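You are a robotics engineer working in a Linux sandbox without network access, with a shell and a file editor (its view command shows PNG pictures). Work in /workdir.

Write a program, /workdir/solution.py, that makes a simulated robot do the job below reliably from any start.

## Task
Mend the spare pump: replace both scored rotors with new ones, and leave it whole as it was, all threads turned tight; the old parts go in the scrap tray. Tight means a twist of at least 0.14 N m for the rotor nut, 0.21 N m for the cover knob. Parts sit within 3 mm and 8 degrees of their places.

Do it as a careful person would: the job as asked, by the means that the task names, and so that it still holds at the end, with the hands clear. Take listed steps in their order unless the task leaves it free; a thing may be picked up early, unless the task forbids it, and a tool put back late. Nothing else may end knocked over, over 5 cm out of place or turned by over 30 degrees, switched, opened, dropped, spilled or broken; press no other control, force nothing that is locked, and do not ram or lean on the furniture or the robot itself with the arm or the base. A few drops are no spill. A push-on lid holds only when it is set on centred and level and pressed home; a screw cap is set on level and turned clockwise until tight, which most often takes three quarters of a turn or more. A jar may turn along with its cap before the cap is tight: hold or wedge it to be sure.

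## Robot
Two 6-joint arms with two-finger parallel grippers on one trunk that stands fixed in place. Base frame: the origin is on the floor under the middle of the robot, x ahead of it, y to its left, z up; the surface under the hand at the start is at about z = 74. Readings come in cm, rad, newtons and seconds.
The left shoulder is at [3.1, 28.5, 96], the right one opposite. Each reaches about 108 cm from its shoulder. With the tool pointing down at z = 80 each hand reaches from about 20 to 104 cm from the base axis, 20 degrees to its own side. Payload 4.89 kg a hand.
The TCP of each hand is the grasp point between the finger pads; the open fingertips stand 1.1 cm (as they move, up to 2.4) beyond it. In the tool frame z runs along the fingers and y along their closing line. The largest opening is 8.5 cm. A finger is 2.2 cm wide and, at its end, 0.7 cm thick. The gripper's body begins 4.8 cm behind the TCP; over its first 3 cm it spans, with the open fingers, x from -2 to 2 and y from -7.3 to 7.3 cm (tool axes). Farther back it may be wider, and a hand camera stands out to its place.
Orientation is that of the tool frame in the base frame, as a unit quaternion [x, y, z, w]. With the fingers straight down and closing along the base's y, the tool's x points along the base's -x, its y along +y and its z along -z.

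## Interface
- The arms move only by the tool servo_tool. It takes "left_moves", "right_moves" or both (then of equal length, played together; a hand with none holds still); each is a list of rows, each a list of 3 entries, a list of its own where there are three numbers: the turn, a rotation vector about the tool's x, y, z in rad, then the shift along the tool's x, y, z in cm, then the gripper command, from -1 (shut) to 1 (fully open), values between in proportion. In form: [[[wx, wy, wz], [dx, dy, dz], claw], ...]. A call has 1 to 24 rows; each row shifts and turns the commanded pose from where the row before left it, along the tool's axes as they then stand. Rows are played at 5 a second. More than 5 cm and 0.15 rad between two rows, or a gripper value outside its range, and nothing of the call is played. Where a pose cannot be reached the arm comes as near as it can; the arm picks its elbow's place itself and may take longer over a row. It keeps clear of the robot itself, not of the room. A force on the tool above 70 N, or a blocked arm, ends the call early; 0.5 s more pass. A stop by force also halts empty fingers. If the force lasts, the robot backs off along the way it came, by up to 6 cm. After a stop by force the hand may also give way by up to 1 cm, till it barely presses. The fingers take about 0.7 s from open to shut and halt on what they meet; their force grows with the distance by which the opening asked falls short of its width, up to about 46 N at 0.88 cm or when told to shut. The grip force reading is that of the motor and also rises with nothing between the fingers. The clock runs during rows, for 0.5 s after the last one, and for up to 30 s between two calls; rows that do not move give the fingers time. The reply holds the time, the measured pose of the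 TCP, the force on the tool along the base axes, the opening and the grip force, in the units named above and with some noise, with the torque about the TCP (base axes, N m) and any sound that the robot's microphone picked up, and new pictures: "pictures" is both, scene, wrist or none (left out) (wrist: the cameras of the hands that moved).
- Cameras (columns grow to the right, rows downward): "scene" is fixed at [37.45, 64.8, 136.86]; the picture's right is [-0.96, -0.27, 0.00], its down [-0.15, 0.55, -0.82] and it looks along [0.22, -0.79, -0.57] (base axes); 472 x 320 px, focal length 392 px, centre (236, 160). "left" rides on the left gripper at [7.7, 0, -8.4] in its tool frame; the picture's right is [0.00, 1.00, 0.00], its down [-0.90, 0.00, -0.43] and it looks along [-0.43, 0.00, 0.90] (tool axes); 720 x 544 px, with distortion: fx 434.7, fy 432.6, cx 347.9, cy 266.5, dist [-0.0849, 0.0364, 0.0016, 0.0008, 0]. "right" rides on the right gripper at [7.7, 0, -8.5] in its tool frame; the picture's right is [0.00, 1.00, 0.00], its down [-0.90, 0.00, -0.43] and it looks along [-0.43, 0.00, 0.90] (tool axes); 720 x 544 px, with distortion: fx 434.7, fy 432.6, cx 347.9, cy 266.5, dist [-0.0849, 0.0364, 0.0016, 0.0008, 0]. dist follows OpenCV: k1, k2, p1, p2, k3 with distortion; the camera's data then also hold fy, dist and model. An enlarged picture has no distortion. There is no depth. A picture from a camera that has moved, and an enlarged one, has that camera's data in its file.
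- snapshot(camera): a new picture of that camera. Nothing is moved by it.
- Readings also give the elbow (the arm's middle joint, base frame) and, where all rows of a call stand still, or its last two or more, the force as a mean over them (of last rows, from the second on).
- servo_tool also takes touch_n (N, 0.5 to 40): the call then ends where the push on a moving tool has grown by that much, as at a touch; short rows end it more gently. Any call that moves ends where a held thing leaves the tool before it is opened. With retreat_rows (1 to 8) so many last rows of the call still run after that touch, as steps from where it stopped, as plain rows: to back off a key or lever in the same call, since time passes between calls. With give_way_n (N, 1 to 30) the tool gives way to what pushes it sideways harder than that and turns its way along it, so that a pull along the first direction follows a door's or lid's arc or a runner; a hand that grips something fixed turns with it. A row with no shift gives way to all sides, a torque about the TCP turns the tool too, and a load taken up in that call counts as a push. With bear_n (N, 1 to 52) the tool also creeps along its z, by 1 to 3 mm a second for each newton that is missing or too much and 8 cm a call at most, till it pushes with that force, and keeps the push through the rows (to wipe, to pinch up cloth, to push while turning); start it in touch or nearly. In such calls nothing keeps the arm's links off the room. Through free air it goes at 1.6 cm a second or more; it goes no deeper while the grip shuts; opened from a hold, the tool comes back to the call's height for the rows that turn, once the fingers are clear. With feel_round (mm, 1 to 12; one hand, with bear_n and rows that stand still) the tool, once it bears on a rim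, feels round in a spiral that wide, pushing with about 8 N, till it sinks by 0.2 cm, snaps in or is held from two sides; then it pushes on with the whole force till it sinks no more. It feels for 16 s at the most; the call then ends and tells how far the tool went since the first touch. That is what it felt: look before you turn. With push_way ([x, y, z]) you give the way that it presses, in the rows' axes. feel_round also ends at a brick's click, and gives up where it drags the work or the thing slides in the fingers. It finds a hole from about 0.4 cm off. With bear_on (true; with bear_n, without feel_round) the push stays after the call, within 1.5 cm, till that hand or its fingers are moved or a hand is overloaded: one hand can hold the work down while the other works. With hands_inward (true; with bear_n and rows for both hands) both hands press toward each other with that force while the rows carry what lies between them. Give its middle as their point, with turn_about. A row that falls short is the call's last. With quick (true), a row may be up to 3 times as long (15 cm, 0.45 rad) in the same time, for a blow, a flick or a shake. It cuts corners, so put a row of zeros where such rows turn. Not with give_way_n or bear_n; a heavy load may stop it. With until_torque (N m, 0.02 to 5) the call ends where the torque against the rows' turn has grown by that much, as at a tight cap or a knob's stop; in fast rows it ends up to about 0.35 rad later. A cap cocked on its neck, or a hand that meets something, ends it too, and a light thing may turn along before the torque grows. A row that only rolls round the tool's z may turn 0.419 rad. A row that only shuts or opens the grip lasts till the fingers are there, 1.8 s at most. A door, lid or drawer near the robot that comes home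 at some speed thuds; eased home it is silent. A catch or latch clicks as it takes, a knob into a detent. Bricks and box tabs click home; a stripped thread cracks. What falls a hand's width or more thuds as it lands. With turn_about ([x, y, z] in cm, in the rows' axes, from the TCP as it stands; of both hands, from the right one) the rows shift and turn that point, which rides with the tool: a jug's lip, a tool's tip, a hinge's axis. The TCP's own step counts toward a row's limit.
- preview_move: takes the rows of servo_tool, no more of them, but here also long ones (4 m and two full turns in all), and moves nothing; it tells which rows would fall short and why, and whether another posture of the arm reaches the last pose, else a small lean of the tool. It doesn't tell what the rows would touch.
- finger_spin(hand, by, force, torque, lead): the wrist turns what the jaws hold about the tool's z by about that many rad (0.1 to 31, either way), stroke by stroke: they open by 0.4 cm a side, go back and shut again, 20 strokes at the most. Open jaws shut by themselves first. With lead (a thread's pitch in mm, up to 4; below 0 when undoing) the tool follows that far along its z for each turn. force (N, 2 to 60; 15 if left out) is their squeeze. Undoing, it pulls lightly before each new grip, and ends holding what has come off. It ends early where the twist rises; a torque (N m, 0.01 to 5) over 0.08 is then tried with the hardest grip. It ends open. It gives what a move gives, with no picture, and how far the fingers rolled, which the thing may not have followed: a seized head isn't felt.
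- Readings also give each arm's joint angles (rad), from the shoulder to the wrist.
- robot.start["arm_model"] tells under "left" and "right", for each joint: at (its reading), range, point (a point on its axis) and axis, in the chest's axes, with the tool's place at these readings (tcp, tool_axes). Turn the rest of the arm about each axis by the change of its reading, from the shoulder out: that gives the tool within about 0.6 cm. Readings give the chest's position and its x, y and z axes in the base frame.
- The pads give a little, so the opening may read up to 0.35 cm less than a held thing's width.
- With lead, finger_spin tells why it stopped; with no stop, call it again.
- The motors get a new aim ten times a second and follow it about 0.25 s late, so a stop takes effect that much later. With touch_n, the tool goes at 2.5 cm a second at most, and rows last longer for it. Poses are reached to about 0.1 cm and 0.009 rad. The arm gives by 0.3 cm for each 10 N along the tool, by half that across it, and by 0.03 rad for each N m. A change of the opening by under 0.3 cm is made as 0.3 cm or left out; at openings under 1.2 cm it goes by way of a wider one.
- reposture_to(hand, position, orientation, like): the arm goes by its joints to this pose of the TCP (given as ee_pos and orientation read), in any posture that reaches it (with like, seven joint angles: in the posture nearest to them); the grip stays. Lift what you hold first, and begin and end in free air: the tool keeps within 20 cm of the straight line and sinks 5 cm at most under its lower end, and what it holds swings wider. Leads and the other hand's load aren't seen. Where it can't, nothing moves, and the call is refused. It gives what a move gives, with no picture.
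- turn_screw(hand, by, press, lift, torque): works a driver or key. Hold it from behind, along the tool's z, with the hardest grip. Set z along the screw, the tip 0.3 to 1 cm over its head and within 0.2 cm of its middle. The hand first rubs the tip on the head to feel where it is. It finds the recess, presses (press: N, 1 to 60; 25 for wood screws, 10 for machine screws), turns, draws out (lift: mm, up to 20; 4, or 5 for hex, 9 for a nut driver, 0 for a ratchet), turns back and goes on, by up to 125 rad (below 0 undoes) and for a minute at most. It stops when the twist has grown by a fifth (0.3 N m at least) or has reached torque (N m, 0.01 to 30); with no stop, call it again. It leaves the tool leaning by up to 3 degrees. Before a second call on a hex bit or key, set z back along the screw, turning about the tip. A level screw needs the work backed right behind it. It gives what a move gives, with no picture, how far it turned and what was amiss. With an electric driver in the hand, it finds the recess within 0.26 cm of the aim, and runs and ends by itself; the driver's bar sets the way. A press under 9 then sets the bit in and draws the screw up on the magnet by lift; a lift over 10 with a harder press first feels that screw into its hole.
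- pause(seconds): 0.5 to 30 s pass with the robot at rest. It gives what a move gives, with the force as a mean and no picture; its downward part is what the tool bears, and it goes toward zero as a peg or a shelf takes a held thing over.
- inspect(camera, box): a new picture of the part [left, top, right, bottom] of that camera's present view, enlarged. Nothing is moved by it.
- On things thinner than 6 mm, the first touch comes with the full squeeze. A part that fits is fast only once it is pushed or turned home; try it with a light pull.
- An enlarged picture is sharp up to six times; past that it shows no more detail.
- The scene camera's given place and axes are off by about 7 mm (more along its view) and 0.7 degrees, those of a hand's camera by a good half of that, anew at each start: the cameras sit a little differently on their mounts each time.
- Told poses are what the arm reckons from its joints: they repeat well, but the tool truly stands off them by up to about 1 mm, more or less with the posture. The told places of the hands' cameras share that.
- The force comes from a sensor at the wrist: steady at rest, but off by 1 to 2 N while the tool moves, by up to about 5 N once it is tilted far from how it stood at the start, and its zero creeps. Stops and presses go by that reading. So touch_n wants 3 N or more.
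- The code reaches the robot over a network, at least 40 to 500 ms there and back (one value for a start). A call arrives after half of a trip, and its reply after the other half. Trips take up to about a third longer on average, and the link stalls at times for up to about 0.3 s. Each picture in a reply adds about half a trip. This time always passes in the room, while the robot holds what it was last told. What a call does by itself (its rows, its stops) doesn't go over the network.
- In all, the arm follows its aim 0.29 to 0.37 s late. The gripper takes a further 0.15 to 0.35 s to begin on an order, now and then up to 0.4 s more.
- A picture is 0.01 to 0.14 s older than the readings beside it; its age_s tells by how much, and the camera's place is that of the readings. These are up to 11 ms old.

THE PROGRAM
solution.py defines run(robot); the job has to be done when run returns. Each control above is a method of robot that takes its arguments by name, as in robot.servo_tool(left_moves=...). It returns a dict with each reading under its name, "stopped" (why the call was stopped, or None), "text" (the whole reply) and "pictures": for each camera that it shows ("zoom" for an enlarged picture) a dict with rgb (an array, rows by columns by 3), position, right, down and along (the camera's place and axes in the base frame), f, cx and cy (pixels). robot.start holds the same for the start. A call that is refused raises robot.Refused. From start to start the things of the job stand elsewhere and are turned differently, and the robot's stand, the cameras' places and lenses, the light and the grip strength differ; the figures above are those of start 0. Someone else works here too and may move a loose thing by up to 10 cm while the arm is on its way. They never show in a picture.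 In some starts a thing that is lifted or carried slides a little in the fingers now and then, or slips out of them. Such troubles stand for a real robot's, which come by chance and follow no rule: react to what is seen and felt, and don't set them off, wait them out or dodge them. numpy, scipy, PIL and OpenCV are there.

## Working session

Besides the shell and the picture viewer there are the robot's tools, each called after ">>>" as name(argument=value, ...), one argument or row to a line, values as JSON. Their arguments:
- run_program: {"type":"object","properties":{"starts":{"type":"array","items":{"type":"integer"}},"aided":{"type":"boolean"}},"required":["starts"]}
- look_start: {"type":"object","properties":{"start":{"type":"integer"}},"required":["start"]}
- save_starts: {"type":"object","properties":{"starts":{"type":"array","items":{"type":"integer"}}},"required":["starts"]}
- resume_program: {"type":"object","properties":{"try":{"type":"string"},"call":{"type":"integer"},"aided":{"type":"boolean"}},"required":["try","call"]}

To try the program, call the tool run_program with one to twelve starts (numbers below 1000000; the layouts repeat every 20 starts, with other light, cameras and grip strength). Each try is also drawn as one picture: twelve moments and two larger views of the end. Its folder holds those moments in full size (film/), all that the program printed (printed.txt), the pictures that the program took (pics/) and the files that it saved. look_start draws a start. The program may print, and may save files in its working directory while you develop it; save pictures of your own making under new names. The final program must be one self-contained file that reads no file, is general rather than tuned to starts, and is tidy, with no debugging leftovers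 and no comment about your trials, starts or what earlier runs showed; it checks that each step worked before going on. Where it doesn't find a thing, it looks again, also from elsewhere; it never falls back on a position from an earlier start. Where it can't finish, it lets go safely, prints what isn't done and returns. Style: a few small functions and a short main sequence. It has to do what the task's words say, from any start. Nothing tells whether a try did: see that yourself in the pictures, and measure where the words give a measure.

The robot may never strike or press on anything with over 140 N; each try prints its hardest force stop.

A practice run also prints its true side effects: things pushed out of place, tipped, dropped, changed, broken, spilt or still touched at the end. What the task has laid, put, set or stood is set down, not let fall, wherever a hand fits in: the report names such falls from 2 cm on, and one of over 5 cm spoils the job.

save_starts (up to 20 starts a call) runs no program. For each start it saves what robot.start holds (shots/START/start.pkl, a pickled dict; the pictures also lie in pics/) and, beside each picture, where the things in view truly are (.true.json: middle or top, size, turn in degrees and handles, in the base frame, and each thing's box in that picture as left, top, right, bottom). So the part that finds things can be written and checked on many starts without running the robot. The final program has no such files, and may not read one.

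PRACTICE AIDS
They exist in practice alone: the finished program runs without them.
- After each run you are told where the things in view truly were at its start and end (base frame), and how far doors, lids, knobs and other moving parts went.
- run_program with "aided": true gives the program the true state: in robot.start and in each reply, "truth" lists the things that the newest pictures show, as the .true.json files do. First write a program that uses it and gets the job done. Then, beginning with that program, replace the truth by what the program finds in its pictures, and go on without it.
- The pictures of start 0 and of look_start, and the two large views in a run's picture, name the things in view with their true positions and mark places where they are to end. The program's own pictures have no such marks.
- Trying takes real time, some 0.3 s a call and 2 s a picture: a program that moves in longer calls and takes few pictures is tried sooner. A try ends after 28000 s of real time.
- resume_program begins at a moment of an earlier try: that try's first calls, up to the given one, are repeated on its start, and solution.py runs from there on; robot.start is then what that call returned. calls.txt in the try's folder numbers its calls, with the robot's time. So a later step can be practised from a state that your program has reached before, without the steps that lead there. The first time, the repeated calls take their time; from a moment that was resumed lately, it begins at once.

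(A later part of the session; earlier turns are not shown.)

```bash
cd /workdir && grep -v "      fit" runs/013_start3/log.txt | cut -c1-215 | sed -n '48,260p' | sed 's/take_off>//; s/put_on>//; s/pull>//; s/fetch>//' | cut -c1-190
```

```text
## [43 76s] pump l [76.46  0.53 73.99] y89.6 t0.0
===== take_off cover knob 0 after call 43
 44   80.7 l unscrew>fly>go x8 [76.45  7.36 93.53] y0.1 t0.2 e[-0.05  0.02  0.03] F[0.  0.  0.3] Tz0.02 g8.53   
 45   84.6 l unscrew>grip>fly>go x11 [76.47  7.36 93.53] y177.6 t0.4 e[-0.03  0.03  0.03] F[ 0.4 -0.1  0.5] Tz0.01 g4.0   
 46   85.8 l unscrew>grip>lower>go x2 [76.46  7.35 92.71] y177.6 t0.4 e[-0.04  0.01 -0.01] F[0.  0.1 1.2] Tz0.02 g4.0   
 47   88.8 l unscrew>grip>lower x11 [76.5   7.33 87.71] y177.6 t0.2 e[-0.   -0.01 -0.02] F[0.  0.3 1. ] Tz0.0 g4.0 {'touch_n': 8}  
 48   90.3 l unscrew>grip>jaws x1 [76.5   7.29 87.72] y177.6 t0.1 e[-0.   -0.05 -0.01] F[-0.2 -0.6  1. ] Tz0.02 g2.88   
 49   94.5 l unscrew>stroke x16 [76.49  7.29 87.83] y149.8 t0.1 e[-0.01 -0.05 -0.02] F[ 0.  -0.2  0.6] Tz-0.01 g2.88   
 50   99.1 l unscrew>wind_back x17 [76.52  7.3  87.85] y177.5 t0.1 e[ 0.02 -0.04  0.01] F[0.4 0.1 0.7] Tz0.0 g3.88   
 51  103.6 l unscrew>stroke x16 [76.51  7.28 87.98] y149.7 t0.2 e[ 0.01 -0.06  0.02] F[ 1.8 -2.2  0.1] Tz-0.04 g2.88   
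 52  108.2 l unscrew>wind_back x17 [76.55  7.32 87.96] y177.4 t0.2 e[ 0.05 -0.02 -0.  ] F[ 0.  -0.2  0.6] Tz-0.01 g3.88   
 53  112.6 l unscrew>stroke x16 [76.54  7.26 88.07] y149.7 t0.0 e[ 0.04 -0.08 -0.01] F[ 1.5 -1.6  0.6] Tz-0.04 g2.88   
 54  117.3 l unscrew>wind_back x17 [76.5   7.36 88.1 ] y177.5 t0.0 e[-0.    0.02  0.03] F[0.2 0.2 0.4] Tz0.01 g3.88   
 55  121.9 l unscrew>stroke x16 [76.49  7.3  88.24] y149.6 t0.0 e[-0.01 -0.04  0.05] F[0.6 0.1 0.9] Tz-0.04 g2.88   
 56  123.2 l unscrew>comes_off x2 [76.49  7.3  88.24] y149.7 t0.0 e[-0.01 -0.04 -0.23] F[ 0.5  0.3 -4.9] Tz-0.01 g2.88   
 57  128.2 l unscrew>wind_back x17 [76.51  7.32 88.18] y177.2 t0.3 e[ 0.01 -0.02 -0.01] F[ 0.  -0.1  0.1] Tz0.02 g3.88   
 58  132.8 l unscrew>stroke x16 [76.49  7.28 88.31] y149.7 t0.1 e[-0.01 -0.06 -0.  ] F[-0.5  0.1  0.8] Tz-0.03 g2.88   
 59  134.1 l unscrew>comes_off x2 [76.49  7.28 88.31] y149.7 t0.1 e[-0.01 -0.06 -0.28] F[ 0.1  0.3 -7.5] Tz0.03 g2.88   
 60  139.6 l unscrew>wind_back x17 [76.49  7.31 88.33] y177.5 t0.2 e[-0.01 -0.03  0.02] F[-0.2  0.2  0.6] Tz0.01 g3.96   
 61  144.2 l unscrew>stroke x16 [76.49  7.27 88.46] y149.6 t0.1 e[-0.01 -0.07  0.03] F[0.3 0.2 0.9] Tz-0.04 g2.88   
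 62  145.4 l unscrew>comes_off x2 [76.5   7.27 88.46] y149.6 t0.0 e[-0.   -0.07 -0.25] F[ 0.3  0.4 -5.1] Tz-0.02 g2.88   
 63  150.9 l unscrew>wind_back x17 [76.51  7.32 88.43] y177.5 t0.4 e[ 0.01 -0.02  0.01] F[0.1 0.5 0.6] Tz-0.01 g3.96   
 64  155.3 l unscrew>stroke x16 [76.52  7.32 88.51] y149.7 t0.1 e[ 0.02 -0.02 -0.03] F[0.3 0.  1.2] Tz0.0 g2.88   
 65  156.6 l unscrew>comes_off x2 [76.53  7.33 88.79] y149.7 t0.1 e[ 0.03 -0.01 -0.03] F[ 1.   0.4 -0.2] Tz0.0 g2.88   
 66  158.6 l lift>go x6 [76.51  7.33 91.24] y149.7 t0.1 e[ 0.01 -0.01  0.02] F[ 0.2  0.3 -0.6] Tz0.0 g2.88   
 67  159.8 l lift>go x2 [76.53  7.33 93.48] y149.7 t0.1 e[ 0.03 -0.01 -0.02] F[ 0.   0.4 -0.1] Tz0.0 g2.88   
 68  163.1 l park>set_down>fly>go x12 [63.96 11.   93.54] y-0.1 t0.1 e[-0.02 -0.    0.05] F[0.3 0.3 0.1] Tz-0.01 g2.88   
 69  164.7 l park>set_down>lower>go x4 [63.95 11.04 84.45] y-0.1 t0.2 e[-0.02  0.04 -0.01] F[ 0.6  0.3 -0.1] Tz0.0 g2.88   
 70  168.4 l park>set_down>lower x17 [64.03 10.99 79.45] y-0.1 t0.1 e[ 0.05 -0.01  0.79] F[0.3 0.4 1.5] Tz0.0 g2.88 {'touch_n': 4} 15 (left hand): the force on the tool changed by as much as
 71  170.1 l park>set_down>let_go>jaws x1 [64.03 10.99 79.45] y-0.1 t0.1 e[ 0.05 -0.01  0.  ] F[0.6 0.3 0.9] Tz-0.01 g3.96   
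 72  172.3 l park>set_down>let_go>go x7 [64.01 11.   93.49] y-0.1 t0.0 e[0.04 0.   0.  ] F[0.  0.2 0.1] Tz-0.01 g3.96   
===== take_off cover knob 1 after call 72
 73  175.1 l use>fly>go x9 [ 52.09  35.97 104.03] y-0.1 t0.1 e[ 0.09 -0.03  0.03] F[ 0.   0.3 -0.1] Tz-0.02 g3.96   
 74  178.1 r unscrew>fly>go x11 [76.47 -6.28 93.44] y-0.1 t0.1 e[-0.05  0.02 -0.07] F[0.  0.3 0.2] Tz-0.01 g8.53   
 75  181.7 r unscrew>grip>fly>go x10 [76.57 -6.3  93.46] y-149.1 t0.1 e[ 0.05 -0.   -0.05] F[ 0.2 -0.1 -0.5] Tz-0.01 g4.08   
 76  183.0 r unscrew>grip>lower>go x2 [76.58 -6.29 92.67] y-149.0 t0.1 e[ 0.06  0.   -0.08] F[0.4 0.6 0. ] Tz0.0 g4.08   
 77  186.0 r unscrew>grip>lower x11 [76.52 -6.34 87.69] y-149.0 t0.1 e[ 0.01 -0.05 -0.06] F[ 0.4  0.7 -0.4] Tz0.0 g4.08 {'touch_n': 8}  
 78  187.4 r unscrew>grip>jaws x1 [76.54 -6.36 87.71] y-149.0 t0.1 e[ 0.03 -0.07 -0.04] F[ 2.3 -0.9 -0.7] Tz-0.03 g2.88   
 79  191.4 r unscrew>stroke x16 [76.52 -6.32 87.81] y-176.8 t0.0 e[ 0.01 -0.03 -0.06] F[-0.4 -0.1 -0.3] Tz-0.04 g2.88   
 80  195.9 r unscrew>wind_back x17 [76.52 -6.32 87.81] y-149.0 t0.0 e[ 0.01 -0.03 -0.05] F[ 0.   0.  -0.1] Tz-0.01 g3.88   
 81  200.5 r unscrew>stroke x16 [76.53 -6.31 87.95] y-176.7 t0.1 e[ 0.02 -0.02 -0.03] F[ 0.5 -0.4  0.1] Tz-0.05 g2.88   
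 82  205.1 r unscrew>wind_back x17 [76.52 -6.3  87.94] y-149.0 t0.3 e[ 0.01 -0.01 -0.04] F[ 0.   0.7 -0.7] Tz-0.01 g3.88   
 83  209.6 r unscrew>stroke x16 [76.54 -6.31 88.04] y-177.0 t0.1 e[ 0.03 -0.02 -0.06] F[-0.1 -0.4 -0.1] Tz-0.04 g2.88   
 84  214.2 r unscrew>wind_back x17 [76.54 -6.31 88.02] y-148.9 t0.2 e[ 0.03 -0.02 -0.07] F[-0.3  0.7  0.2] Tz-0.01 g3.88   
 85  218.6 r unscrew>stroke x16 [76.53 -6.33 88.14] y-176.9 t0.2 e[ 0.02 -0.04 -0.07] F[-0.4 -0.5  0.4] Tz-0.05 g2.88   
 86  219.9 r unscrew>comes_off x2 [76.53 -6.33 88.14] y-176.8 t0.1 e[ 0.02 -0.04 -0.35] F[ 0.1  0.7 -8. ] Tz0.0 g2.88   
 87  225.3 r unscrew>wind_back x17 [76.55 -6.34 88.14] y-149.1 t0.0 e[ 0.04 -0.05 -0.07] F[ 0.4  0.4 -0.3] Tz0.01 g3.88   
 88  229.8 r unscrew>stroke x16 [76.55 -6.33 88.26] y-176.9 t0.0 e[ 0.04 -0.04 -0.07] F[ 0.3  0.  -0.3] Tz-0.04 g2.88   
 89  231.0 r unscrew>comes_off x2 [76.55 -6.33 88.26] y-176.9 t0.0 e[ 0.04 -0.04 -0.35] F[ 0.3  0.6 -8.5] Tz-0.01 g2.88   
 90  236.3 r unscrew>wind_back x17 [76.58 -6.34 88.24] y-149.1 t0.0 e[ 0.07 -0.05 -0.09] F[-0.3  0.5 -0.4] Tz-0.01 g3.88   
 91  240.7 r unscrew>stroke x16 [76.57 -6.32 88.4 ] y-176.8 t0.0 e[ 0.06 -0.03 -0.05] F[0.1 0.4 0.1] Tz-0.04 g2.88   
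 92  241.9 r unscrew>comes_off x2 [76.57 -6.32 88.4 ] y-176.7 t0.0 e[ 0.06 -0.03 -0.33] F[ 0.4  0.5 -8.1] Tz-0.01 g2.88   
 93  247.6 r unscrew>wind_back x17 [76.58 -6.32 88.42] y-149.0 t0.1 e[ 0.07 -0.03 -0.02] F[-0.1  0.5  0.6] Tz-0.01 g3.88   
 94  252.2 r unscrew>stroke x16 [76.55 -6.29 88.48] y-176.7 t0.1 e[ 0.04  0.   -0.08] F[ 0.3  0.5 -0.2] Tz-0.02 g2.88   
 95  253.5 r unscrew>comes_off x2 [76.56 -6.3  88.77] y-176.7 t0.1 e[ 0.05 -0.01 -0.07] F[ 0.5  0.1 -0.9] Tz-0.02 g2.88   
 96  255.5 r lift>go x6 [76.54 -6.3  91.15] y-176.7 t0.1 e[ 0.03 -0.01 -0.09] F[ 0.1  0.4 -0.8] Tz-0.03 g2.88   
 97  256.7 r lift>go x2 [76.56 -6.32 93.5 ] y-176.7 t0.1 e[ 0.04 -0.02 -0.01] F[-0.5  0.6 -0.9] Tz-0.03 g2.88   
 98  260.4 r park>set_down>fly>go x14 [ 64.   -16.02  93.48] y3.6 t0.1 e[ 0.04 -0.01 -0.03] F[ 0.1  0.6 -0.1] Tz-0.01 g2.88   
 99  262.0 r park>set_down>lower>go x4 [ 63.94 -16.07  84.41] y3.6 t0.0 e[-0.02 -0.07 -0.03] F[ 0.1  0.8 -0.4] Tz0.0 g2.88   
100  265.8 r park>set_down>lower x17 [ 63.96 -16.03  79.41] y3.3 t0.3 e[ 0.   -0.03  0.77] F[0.  0.7 0.8] Tz0.0 g2.88 {'touch_n': 4} 16 (right hand): the force on the tool changed by as much
101  267.2 r park>set_down>let_go>jaws x1 [ 63.96 -16.03  79.41] y3.3 t0.3 e[ 0.   -0.03 -0.  ] F[0.1 0.7 0.6] Tz-0.01 g3.96   
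102  269.4 r park>set_down>let_go>go x7 [ 63.98 -16.04  93.51] y3.3 t0.3 e[ 0.02 -0.04 -0.  ] F[ 0.   0.2 -0.2] Tz-0.02 g3.96   
===== take_off cover 2 after call 102
103  271.9 r use>fly>go x8 [ 51.92 -35.98 104.02] y-0.2 t0.3 e[-0.08  0.02  0.02] F[-0.3  0.9  0. ] Tz-0.03 g3.96   
104  276.5 l grip>fly>go x16 [76.47  0.5  93.45] y-90.4 t0.2 e[ 0.01 -0.03 -0.05] F[0.1 0.8 0. ] Tz0.0 g4.96   
105  277.7 l grip>lower>go x2 [76.5  0.5 90.1] y-90.3 t0.0 e[ 0.04 -0.03 -0.01] F[0.4 0.2 0.8] Tz0.02 g4.96   
106  280.8 l grip>lower x11 [76.52  0.5  85.15] y-90.3 t0.0 e[ 0.06 -0.04  0.04] F[-0.1  0.8  0.6] Tz-0.01 g4.96 {'touch_n': 8}  
107  282.9 l grip>jaws x1 [76.51  0.5  85.16] y-90.3 t0.2 e[ 0.05 -0.04  0.05] F[-1.2  0.9  2. ] Tz0.0 g3.8   
108  284.9 l lift>go x6 [76.47  0.52 87.47] y-90.3 t0.2 e[ 0.01 -0.02 -0.04] F[ 0.8  0.4 -5.8] Tz-0.01 g3.8   
109  286.3 l lift>go x3 [76.55  0.53 93.49] y-90.3 t0.1 e[ 0.08 -0.   -0.  ] F[-0.1  0.7 -5.7] Tz-0.01 g3.8   
110  288.8 l park>set_down>fly>go x8 [52.01  3.93 93.52] y-90.3 t0.0 e[ 0.01 -0.03  0.03] F[ 0.5  0.7 -5.4] Tz-0.01 g3.8   
111  290.4 l park>set_down>lower>go x4 [52.    4.03 82.35] y-90.3 t0.4 e[-0.    0.06 -0.01] F[ 0.5  0.5 -5.1] Tz0.01 g3.8   
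112  294.1 l park>set_down>lower x17 [51.97  4.01 77.34] y-90.3 t0.2 e[-0.03  0.04  0.78] F[-0.2  0.5 -4.9] Tz0.01 g3.8 {'touch_n': 4} 15 (left hand): the force on the tool changed by as muc
113  295.6 l park>set_down>let_go>jaws x1 [51.97  4.02 77.35] y-90.3 t0.3 e[-0.03  0.05  0.01] F[0.2 0.5 0.6] Tz0.01 g4.96   
114  298.0 l park>set_down>let_go>go x8 [52.02  3.97 93.51] y-90.3 t0.3 e[0.02 0.01 0.02] F[-0.3  0.4 -0.2] Tz-0.01 g4.96   
===== take_off rotor nut 3 after call 114
115  301.2 l unscrew>fly>go x12 [76.52  2.73 93.44] y-0.2 t0.3 e[ 0.04 -0.06 -0.05] F[0.  0.3 0.6] Tz0.0 g4.96   
116  304.7 l unscrew>grip>fly>go x11 [76.5   2.75 93.49] y174.2 t0.2 e[ 0.03 -0.03  0.  ] F[0.2 0.4 0.5] Tz0.01 g3.25   
117  305.9 l unscrew>grip>lower>go x2 [76.48  2.84 90.56] y174.3 t0.2 e[0.01 0.05 0.04] F[ 0.5 -0.2  0.5] Tz0.0 g3.25   
118  309.1 l unscrew>grip>lower x12 [76.47  2.81 85.5 ] y174.3 t0.2 e[-0.    0.03 -0.02] F[0.  0.7 0.5] Tz0.0 g3.25 {'touch_n': 8}  
119  310.7 l unscrew>grip>jaws x1 [76.47  2.72 85.52] y174.3 t0.2 e[-0.   -0.06  0.  ] F[-0.3  0.1  0.5] Tz0.01 g2.2   
120  314.8 l unscrew>stroke x16 [76.49  2.75 85.65] y146.8 t0.2 e[ 0.02 -0.03  0.04] F[-0.4  0.2  0.7] Tz-0.04 g2.2   
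121  319.4 l unscrew>wind_back x17 [76.49  2.77 85.58] y174.5 t0.3 e[ 0.02 -0.01 -0.04] F[0.4 1.  0.2] Tz0.0 g3.2   
122  324.0 l unscrew>stroke x16 [76.49  2.74 85.72] y146.6 t0.1 e[ 0.02 -0.04  0.01] F[-0.4  0.6  0.3] Tz-0.01 g2.16   
123  328.6 l unscrew>wind_back x17 [76.5   2.74 85.71] y174.6 t0.3 e[ 0.03 -0.04  0.  ] F[-0.1  0.5  0.6] Tz-0.01 g3.16   
124  333.1 l unscrew>stroke x16 [76.51  2.75 85.85] y146.9 t0.2 e[ 0.04 -0.03  0.05] F[-0.2  0.   0.4] Tz-0.02 g2.2   
125  337.7 l unscrew>wind_back x17 [76.51  2.74 85.77] y174.3 t0.1 e[ 0.04 -0.04 -0.03] F[0.3 0.5 0.3] Tz-0.01 g3.16   
126  342.4 l unscrew>stroke x16 [76.5   2.73 85.89] y146.5 t0.2 e[ 0.03 -0.05  0.  ] F[0.1 0.4 0.7] Tz-0.02 g2.2   
127  343.6 l unscrew>comes_off x2 [76.5   2.73 85.89] y146.5 t0.2 e[ 0.03 -0.05 -0.28] F[ 0.6  0.  -7.5] Tz0.0 g2.2   
128  349.1 l unscrew>wind_back x17 [76.48  2.76 85.91] y174.4 t0.3 e[ 0.01 -0.02  0.02] F[0.5 0.7 0.4] Tz0.0 g3.16   
129  353.7 l unscrew>stroke x16 [76.53  2.76 86.01] y146.6 t0.2 e[ 0.06 -0.02  0.03] F[-0.3 -0.3  0.4] Tz-0.04 g2.2   
130  355.1 l unscrew>comes_off x2 [76.53  2.76 86.01] y146.6 t0.2 e[ 0.06 -0.02 -0.25] F[ 0.  -0.4 -4.9] Tz0.0 g2.2   
131  360.1 l unscrew>wind_back x17 [76.55  2.76 85.96] y174.6 t0.2 e[ 0.08 -0.02 -0.03] F[0.2 0.8 0.7] Tz0.0 g3.16   
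132  364.6 l unscrew>stroke x16 [76.5   2.71 86.09] y146.8 t0.0 e[ 0.03 -0.07  0.01] F[ 0.  -0.1  0.9] Tz-0.03 g2.2   
133  365.8 l unscrew>comes_off x2 [76.5   2.71 86.1 ] y146.8 t0.1 e[ 0.03 -0.07 -0.26] F[ 0.3 -0.1 -7.6] Tz-0.01 g2.2   
134  371.1 l unscrew>wind_back x17 [76.48  2.76 86.06] y174.3 t0.3 e[ 0.01 -0.02 -0.02] F[ 0.2 -0.1  0.7] Tz0.02 g3.16   
135  375.7 l unscrew>stroke x16 [76.47  2.75 86.13] y146.6 t0.1 e[-0.   -0.03 -0.04] F[0.4 0.3 0.6] Tz-0.01 g2.2   
136  376.9 l unscrew>comes_off x2 [76.5   2.78 86.42] y146.6 t0.1 e[ 0.03 -0.   -0.03] F[ 0.5  0.2 -0.1] Tz-0.01 g2.2   
137  379.0 l lift>go x6 [76.47  2.78 88.85] y146.6 t0.1 e[-0. -0.  0.] F[-0.1  0.4 -0.3] Tz-0.01 g2.2   
138  380.4 l lift>go x3 [76.48  2.79 93.49] y146.6 t0.1 e[0.01 0.01 0.  ] F[ 0.2  0.3 -0.3] Tz-0.01 g2.2   
139  384.1 l park>set_down>fly>go x13 [61.98  3.95 93.45] y-3.1 t0.3 e[ 0.   -0.05 -0.04] F[0.4 0.4 0.2] Tz-0.02 g2.2   
140  385.7 l park>set_down>lower>go x4 [61.95  3.97 81.63] y-3.3 t0.3 e[-0.03 -0.03  0.04] F[0.3 0.8 0.7] Tz0.0 g2.2   
141  389.7 l park>set_down>lower x17 [62.    3.95 76.45] y-3.3 t0.3 e[ 0.02 -0.05  0.66] F[0.  0.4 1.5] Tz0.0 g2.2 {'touch_n': 4} 16 (left hand): the force on the tool changed by as much as 
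142  391.3 l park>set_down>let_go>jaws x1 [62.    3.95 76.45] y-3.3 t0.3 e[ 0.02 -0.05 -0.  ] F[0.3 0.1 0.9] Tz0.0 g3.28   
143  393.7 l park>set_down>let_go>go x8 [61.96  3.97 93.51] y-3.3 t0.3 e[-0.02 -0.03  0.02] F[ 0.   0.6 -0.1] Tz-0.01 g3.28   
===== take_off rotor nut 4 after call 143
144  396.8 l use>fly>go x10 [ 51.93  35.9  104.03] y0.2 t0.2 e[-0.07 -0.1   0.03] F[0.3 0.1 0.1] Tz-0.01 g3.28   
145  400.0 r unscrew>fly>go x12 [76.48 -1.67 93.52] y-0.1 t0.2 e[-0.03  0.07  0.  ] F[-0.1  0.3  0.5] Tz-0.01 g3.96   
146  403.2 r unscrew>grip>fly>go x10 [76.5  -1.73 93.49] y-145.8 t0.1 e[-0.01  0.02 -0.02] F[-0.1  0.6 -0.4] Tz-0.01 g3.28   
147  404.5 r unscrew>grip>lower>go x2 [76.51 -1.72 90.5 ] y-145.8 t0.1 e[ 0.01  0.02 -0.04] F[-0.2  0.7  1. ] Tz0.0 g3.28   
148  407.5 r unscrew>grip>lower x11 [76.52 -1.73 85.56] y-145.8 t0.1 e[0.01 0.01 0.02] F[0.4 1.  0.6] Tz-0.01 g3.28 {'touch_n': 8}  
149  408.9 r unscrew>grip>jaws x1 [76.55 -1.78 85.57] y-145.8 t0.0 e[ 0.04 -0.04  0.03] F[ 1.  -1.4  0.9] Tz-0.01 g2.2   
150  413.0 r unscrew>stroke x16 [76.54 -1.76 85.66] y-173.8 t0.1 e[ 0.03 -0.02  0.03] F[-0.4  0.6  2.8] Tz-0.03 g2.2   
151  417.6 r unscrew>wind_back x17 [76.53 -1.75 85.62] y-145.8 t0.2 e[ 0.02 -0.01 -0.01] F[ 0.1  0.7 -0.1] Tz-0.01 g3.16   
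152  422.0 r unscrew>stroke x16 [76.55 -1.78 85.76] y-173.7 t0.1 e[ 0.04 -0.04  0.04] F[0.  0.2 0.2] Tz-0.03 g2.2   
153  426.7 r unscrew>wind_back x17 [76.52 -1.77 85.72] y-145.9 t0.1 e[ 0.01 -0.03 -0.  ] F[-0.3  0.4  0.2] Tz-0.01 g3.16   
154  431.3 r unscrew>stroke x16 [76.53 -1.75 85.83] y-173.7 t0.2 e[ 0.02 -0.01  0.02] F[0.5 0.5 0.1] Tz-0.03 g2.2   
155  435.9 r unscrew>wind_back x17 [76.54 -1.73 85.81] y-145.8 t0.2 e[ 0.03  0.01 -0.01] F[-0.1  0.4  0.6] Tz-0.02 g3.16   
156  440.4 r unscrew>stroke x16 [76.58 -1.76 85.94] y-173.7 t0.1 e[ 0.07 -0.02  0.03] F[-0.3  0.9  0.2] Tz-0.04 g2.2   
157  441.6 r unscrew>comes_off x2 [76.58 -1.76 85.95] y-173.7 t0.2 e[ 0.07 -0.02 -0.24] F[ 0.1  0.9 -5.6] Tz-0.01 g2.2   
158  446.9 r unscrew>wind_back x17 [76.54 -1.76 85.9 ] y-145.9 t0.1 e[ 0.03 -0.02 -0.01] F[-0.3  0.5  0. ] Tz0.0 g3.16   
159  451.3 r unscrew>stroke x16 [76.54 -1.77 86.03] y-173.7 t0.1 e[ 0.03 -0.03  0.03] F[-0.7  0.6  0. ] Tz-0.02 g2.16   
160  452.6 r unscrew>comes_off x2 [76.54 -1.77 86.03] y-173.7 t0.2 e[ 0.03 -0.03 -0.25] F[-0.4  0.6 -5.4] Tz0.0 g2.16   
161  458.0 r unscrew>wind_back x17 [76.55 -1.76 86.03] y-146.0 t0.1 e[ 0.04 -0.02  0.03] F[-0.2  0.8  0.5] Tz0.0 g3.16   
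162  462.5 r unscrew>stroke x16 [76.55 -1.76 86.14] y-173.7 t0.2 e[ 0.04 -0.02  0.05] F[-0.4  0.5  2.8] Tz-0.03 g2.2   
163  463.7 r unscrew>comes_off x2 [76.56 -1.76 86.15] y-173.7 t0.2 e[ 0.05 -0.02 -0.22] F[ 0.2  1.  -4.5] Tz0.01 g2.2   
164  468.8 r unscrew>wind_back x17 [76.55 -1.74 86.1 ] y-146.1 t0.2 e[0.04 0.   0.01] F[-0.3  1.2  0.7] Tz0.0 g3.16   
165  473.2 r unscrew>stroke x16 [76.57 -1.74 86.16] y-173.6 t0.1 e[ 0.06  0.   -0.02] F[-0.2  0.2  0.1] Tz0.0 g2.2   
166  474.4 r unscrew>comes_off x2 [76.58 -1.75 86.47] y-173.6 t0.1 e[ 0.07 -0.01  0.01] F[-0.5  0.3 -0.4] Tz-0.02 g2.2   
167  476.5 r lift>go x6 [76.55 -1.76 88.85] y-173.6 t0.2 e[ 0.04 -0.02 -0.01] F[ 0.1  0.4 -0.2] Tz-0.02 g2.2   
168  477.9 r lift>go x3 [76.54 -1.75 93.49] y-173.6 t0.1 e[ 0.02 -0.   -0.02] F[-0.3  0.  -0.5] Tz-0.02 g2.2   
169  481.8 r park>set_down>fly>go x15 [ 56.95 -12.04  93.51] y6.7 t0.3 e[ 0.02 -0.03 -0.01] F[-0.5  1.3 -0.1] Tz-0.01 g2.2   
170  483.4 r park>set_down>lower>go x4 [ 56.93 -12.03  81.68] y6.7 t0.3 e[ 0.   -0.02  0.04] F[-0.2  0.9 -0.3] Tz0.0 g2.2   
171  487.4 r park>set_down>lower x17 [ 56.96 -11.95  76.45] y6.3 t0.3 e[0.03 0.06 0.61] F[0.1 1.2 1. ] Tz0.01 g2.2 {'touch_n': 4} 17 (right hand): the force on the tool changed by as much as
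172  488.8 r park>set_down>let_go>jaws x1 [ 56.96 -11.95  76.46] y6.3 t0.3 e[0.03 0.06 0.01] F[-0.1  1.1  0.9] Tz0.01 g3.28   
173  491.3 r park>set_down>let_go>go x8 [ 56.9  -12.    93.52] y6.3 t0.3 e[-0.03  0.01  0.01] F[0.1 0.8 0. ] Tz-0.02 g3.28   
===== scrap scored rotor 5 after call 173
174  494.3 r look>fly>go x8 [76.48  2.72 93.48] y-0.1 t0.2 e[-0.01 -0.03 -0.03] F[-0.3  0.3 -0.1] Tz-0.01 g8.53   
175  494.3 snapshot {'camera': 'right'} scrap>look
176  496.8 r grip>fly>go x3 [76.56  2.75 93.47] y0.3 t0.3 e[ 0.06 -0.   -0.04] F[0.1 1.  0. ] Tz-0.01 g3.6   
177  498.0 r grip>lower>go x2 [76.56  2.75 89.32] y0.3 t0.3 e[ 0.06 -0.01  0.05] F[-0.2  0.1  0.4] Tz-0.01 g3.6   
178  501.2 r scrap>grip>lower x12 [76.54  2.75 84.28] y0.3 t0.3 e[ 0.05 -0.01  0.01] F[0.1 0.9 0.6] Tz0.02 g3.6 {'touch_n': 8}  
179  502.7 r scrap>grip>jaws x1 [76.54  2.75 84.29] y0.3 t0.3 e[ 0.05 -0.01  0.02] F[0.2 0.6 0.7] Tz0.01 g2.48   
180  505.3 r scrap>lift>go x9 [76.53  2.73 88.94] y0.3 t0.3 e[ 0.04 -0.03  0.07] F[-0.6  0.7 -3.4] Tz-0.02 g2.48   
181  506.8 r scrap>lift>go x3 [76.52  2.71 93.53] y0.3 t0.3 e[ 0.02 -0.04  0.02] F[ 0.4  0.8 -3. ] Tz-0.01 g2.48   
182  510.3 r find>look>fly>go x9 [ 80.79 -26.69  93.48] y-0.1 t0.2 e[-0.    0.07 -0.03] F[-0.5  0.5 -3.5] Tz0.0 g2.48   
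183  510.3 snapshot {'camera': 'right'} scrap>find>look
184  514.1 r scrap>set_down>fly>go x8 [ 84.48 -27.77  93.53] y-104.7 t0.5 e[-0.06 -0.11  0.02] F[-0.2  1.2 -2.7] Tz0.0 g2.48   
185  515.7 r scrap>set_down>lower>go x4 [ 84.56 -27.66  84.36] y-104.7 t0.5 e[ 0.01 -0.   -0.03] F[-0.5  0.9 -2.6] Tz0.01 g2.48   
186  519.6 r scrap>set_down>lower x17 [ 84.56 -27.72  79.38] y-105.0 t0.3 e[ 0.01 -0.07  0.79] F[-0.2  0.3 -1.9] Tz0.01 g2.48 {'touch_n': 4} 16 (right hand): the force on the tool changed by
187  521.0 r scrap>set_down>let_go>jaws x1 [ 84.56 -27.72  79.39] y-105.0 t0.3 e[ 0.01 -0.07  0.01] F[-0.5  1.2  0.2] Tz0.0 g3.64   
188  523.2 r scrap>set_down>let_go>go x7 [ 84.53 -27.65  93.52] y-105.0 t0.3 e[-0.02  0.01  0.01] F[-0.3  0.5 -0.2] Tz-0.02 g3.64   
===== scrap scored rotor 6 after call 188
189  527.6 r look>fly>go x14 [76.53 -1.7  93.47] y-0.0 t0.3 e[ 0.02  0.04 -0.04] F[-0.4  0.7  0.2] Tz-0.01 g8.53   
190  527.6 snapshot {'camera': 'right'} scrap>look
191  531.2 r grip>fly>go x7 [76.56 -1.75 93.5 ] y90.2 t0.3 e[ 0.05 -0.01 -0.01] F[-0.5  1.  -0.1] Tz-0.01 g3.64   
192  532.4 r grip>lower>go x2 [76.5  -1.8  89.24] y90.2 t0.3 e[-0.01 -0.06 -0.04] F[0.4 0.7 0.8] Tz0.01 g3.64   
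193  535.5 r scrap>grip>lower x11 [76.48 -1.78 84.24] y90.6 t0.5 e[-0.02 -0.04 -0.04] F[0.1 1.4 1. ] Tz0.01 g3.64 {'touch_n': 8}  
194  536.9 r scrap>grip>jaws x1 [76.52 -1.79 84.26] y90.6 t0.5 e[ 0.02 -0.05 -0.02] F[1.2 0.5 1.5] Tz-0.02 g2.48   
195  539.5 r scrap>lift>go x9 [76.52 -1.75 88.87] y90.6 t0.5 e[ 0.02 -0.01 -0.01] F[ 0.1  0.8 -3.5] Tz-0.02 g2.48   
196  541.0 r scrap>lift>go x3 [76.51 -1.76 93.45] y90.6 t0.4 e[-0.   -0.01 -0.06] F[-0.3  1.  -3.1] Tz-0.01 g2.48   
197  544.2 r find>look>fly>go x12 [ 80.66 -26.6   93.49] y0.0 t0.3 e[-0.01 -0.01 -0.02] F[-0.8  1.1 -3.6] Tz0.0 g2.48   
198  544.2 snapshot {'camera': 'right'} scrap>find>look
199  546.8 r scrap>set_down>fly>go x7 [ 76.77 -25.65  93.5 ] y75.5 t0.4 e[ 0.02 -0.01 -0.01] F[-0.1  0.7 -3.3] Tz-0.01 g2.48   
200  548.5 r scrap>set_down>lower>go x4 [ 76.73 -25.69  84.38] y75.4 t0.5 e[-0.03 -0.04  0.02] F[-0.4  0.8 -3. ] Tz0.0 g2.48   
201  552.1 r scrap>set_down>lower x17 [ 76.76 -25.65  79.35] y75.4 t0.4 e[ 0.   -0.01  0.79] F[ 0.5  1.2 -1.9] Tz0.01 g2.48 {'touch_n': 4} 15 (right hand): the force on the tool changed by a
202  553.6 r scrap>set_down>let_go>jaws x1 [ 76.76 -25.65  79.35] y75.4 t0.4 e[ 0. -0. -0.] F[0.1 1.1 0.3] Tz0.01 g3.64   
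203  555.8 r scrap>set_down>let_go>go x7 [ 76.76 -25.66  93.49] y75.5 t0.5 e[ 0.   -0.01 -0.02] F[ 0.4  0.9 -0.4] Tz-0.01 g3.64   
===== put_on new rotor 7 after call 203
204  559.2 r find>use>fly>go x13 [ 51.99 -35.98 104.  ] y0.1 t0.2 e[-0.01  0.02 -0.  ] F[0.1 1.1 0.1] Tz-0.01 g3.64   
205  563.4 l find>look>fly>go x13 [64.73 -8.39 93.49] y0.2 t0.2 e[ 0.05 -0.02 -0.  ] F[0.1 0.8 0.7] Tz0.0 g8.53   
206  563.4 snapshot {'camera': 'left'} find>look
207  567.7 l grip>fly>go x3 [65.15 -8.28 93.49] y-3.4 t0.2 e[ 0.06  0.03 -0.  ] F[-0.1  1.   0.8] Tz0.01 g4.08   
208  569.4 l grip>lower>go x4 [65.19 -8.29 83.96] y-3.4 t0.2 e[ 0.1   0.01 -0.  ] F[0.2 0.6 0.9] Tz0.0 g4.08   
209  572.6 l grip>lower x12 [65.17 -8.29 78.97] y-3.4 t0.2 e[0.08 0.02 0.01] F[0.6 0.6 1.1] Tz0.02 g4.08 {'touch_n': 8}  
210  574.2 l grip>jaws x1 [65.17 -8.29 78.98] y-3.4 t0.2 e[0.08 0.02 0.02] F[-0.4  0.2  1.3] Tz0.02 g2.48   
211  575.5 l lift>go x2 [65.16 -8.33 79.39] y-3.4 t0.2 e[ 0.07 -0.02 -0.07] F[-0.2  0.6 -2.9] Tz0.0 g2.48   
212  577.5 l lift>go x6 [65.09 -8.33 93.52] y-3.4 t0.2 e[-0.02 -0.01  0.03] F[-0.4  0.8 -3.2] Tz0.0 g2.48   
213  579.5 l fly>go x6 [76.47  2.8  93.57] y15.1 t0.2 e[-0.    0.01  0.07] F[-0.1  0.5 -2.4] Tz-0.02 g2.48   
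214  579.5 snapshot {'camera': 'left'} sits_true>look
      hold True [0.01 0.08 4.99] tilt 0.2
215  581.3 l go x2 [76.5   2.65 93.57] y13.4 t0.1 e[-0.   -0.06  0.07] F[ 0.1  0.8 -2.3] Tz-0.02 g2.48   
216  582.6 l lower>go x2 [76.53  2.68 89.3 ] y13.4 t0.1 e[ 0.03 -0.02  0.02] F[ 0.   0.6 -1.9] Tz-0.01 g2.48   
217  586.9 l lower x19 [76.53  2.72 84.28] y13.4 t0.2 e[0.03 0.02 0.6 ] F[ 0.3  0.5 -0.6] Tz-0.01 g2.48 {'touch_n': 4} 18 (left hand): the force on the tool changed by as much as was asked; 
218  588.1 l let_go>jaws x1 [76.53  2.72 84.29] y13.4 t0.2 e[0.03 0.02 0.01] F[0.  0.4 1. ] Tz0.0 g3.64   
219  590.1 l let_go>go x6 [76.47  2.7  93.48] y13.4 t0.2 e[-0.03 -0.   -0.01] F[ 0.3  0.6 -0.2] Tz0.0 g3.64   
===== put_on new rotor 8 after call 219
220  593.3 l find>use>fly>go x12 [ 52.01  35.94 104.05] y-0.1 t0.2 e[ 0.01 -0.06  0.05] F[0.3 0.3 0.7] Tz-0.01 g3.64   
221  597.4 r find>look>fly>go x13 [85.81 -4.07 93.55] y-0.0 t0.1 e[0.01 0.01 0.04] F[-0.5  0.3 -0.2] Tz0.0 g8.53   
222  597.4 snapshot {'camera': 'right'} find>look
223  601.3 r grip>fly>go x9 [87.49 -3.75 93.54] y78.8 t17.1 e[ 0.   -0.05  0.03] F[-1.4  1.2 -0.1] Tz-0.07 g4.12   
224  602.9 r grip>lower>go x4 [87.57 -3.68 84.15] y78.7 t17.0 e[ 0.08  0.02 -0.05] F[-0.7  1.4  0.7] Tz-0.03 g4.12   
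225  605.9 r grip>lower x11 [87.51 -3.72 79.21] y78.7 t17.0 e[ 0.02 -0.02  0.02] F[-0.4  1.6  0.4] Tz-0.02 g4.12 {'touch_n': 8}  
226  607.6 r grip>jaws x1 [87.51 -3.73 79.22] y78.8 t17.6 e[ 0.02 -0.03  0.03] F[-0.2  1.5  0.6] Tz-0.05 g2.48   
227  608.8 r lift>go x2 [87.5  -3.71 79.62] y78.8 t17.5 e[ 0.01 -0.01 -0.07] F[-0.6  1.1 -2.9] Tz-0.05 g2.48   
228  610.8 r lift>go x6 [87.53 -3.68 93.52] y78.8 t17.5 e[0.04 0.02 0.01] F[-1.   0.5 -4. ] Tz-0.06 g2.48   
229  616.3 r park>set_down>fly>go x23 [ 55.43 -20.82  93.5 ] y-11.6 t17.3 e[-0.09  0.09 -0.01] F[ 0.9  1.3 -3. ] Tz-0.06 g2.48   
230  617.9 r park>set_down>lower>go x4 [ 55.53 -20.85  84.15] y-11.1 t17.8 e[ 0.01  0.07 -0.07] F[ 0.8  1.  -2.6] Tz-0.04 g2.48   
231  621.7 r park>set_down>lower x17 [ 55.56 -20.86  79.21] y-11.1 t17.6 e[0.04 0.06 0.79] F[ 0.8  1.1 -1.9] Tz-0.03 g2.48 {'touch_n': 4} 15 (right hand): the force on the tool changed by as
232  623.1 r park>set_down>let_go>jaws x1 [ 55.56 -20.86  79.22] y-11.6 t17.5 e[0.04 0.06 0.01] F[1.  1.  0.7] Tz-0.04 g3.56   
233  625.3 r park>set_down>let_go>go x7 [ 55.54 -20.87  93.53] y-11.6 t17.5 e[0.02 0.05 0.02] F[1.  1.1 0.8] Tz-0.08 g3.56   
234  628.0 r find>look>fly>go x5 [ 56.   -20.85  93.51] y-0.1 t0.1 e[-0.04  0.09 -0.  ] F[-0.4  1.4  0.1] Tz-0.01 g8.48   
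235  628.0 snapshot {'camera': 'right'} find>look
236  635.1 r grip>fly>go x3 [ 55.91 -20.88  93.5 ] y3.7 t0.0 e[-0.02  0.07 -0.01] F[-0.3  1.2  0.3] Tz0.0 g4.08   
237  636.7 r grip>lower>go x4 [ 55.9  -20.99  83.97] y3.7 t0.1 e[-0.04 -0.04 -0.  ] F[0.  1.6 1.1] Tz0.01 g4.08   
238  639.8 r grip>lower x11 [ 55.98 -20.97  79.01] y3.7 t0.1 e[ 0.04 -0.02  0.04] F[0.  0.4 0.4] Tz0.0 g4.08 {'touch_n': 8}  
239  641.2 r grip>jaws x1 [ 55.98 -20.97  79.01] y3.7 t0.1 e[ 0.04 -0.02  0.04] F[-0.4 -0.1  1.3] Tz0.02 g2.48   
240  642.4 r lift>go x2 [ 55.95 -20.96  79.38] y3.7 t0.1 e[ 0.01 -0.01 -0.09] F[-0.3  1.  -2.9] Tz-0.01 g2.48   
241  644.4 r lift>go x6 [ 55.95 -20.93  93.57] y3.7 t0.1 e[0.01 0.03 0.06] F[-0.2  0.9 -3.7] Tz-0.02 g2.48   
242  647.1 r fly>go x9 [76.53 -1.75 93.54] y-29.5 t0.4 e[ 0.02 -0.01  0.03] F[-0.4  1.  -2.9] Tz-0.01 g2.48   
243  647.1 snapshot {'camera': 'right'} sits_true>look
      hold True [-0.07  0.04  5.  ] tilt 0.1
244  649.0 r go x2 [76.51 -1.79 93.56] y-29.5 t0.4 e[ 0.09 -0.04  0.05] F[-0.4  0.8 -3. ] Tz-0.01 g2.48   
```

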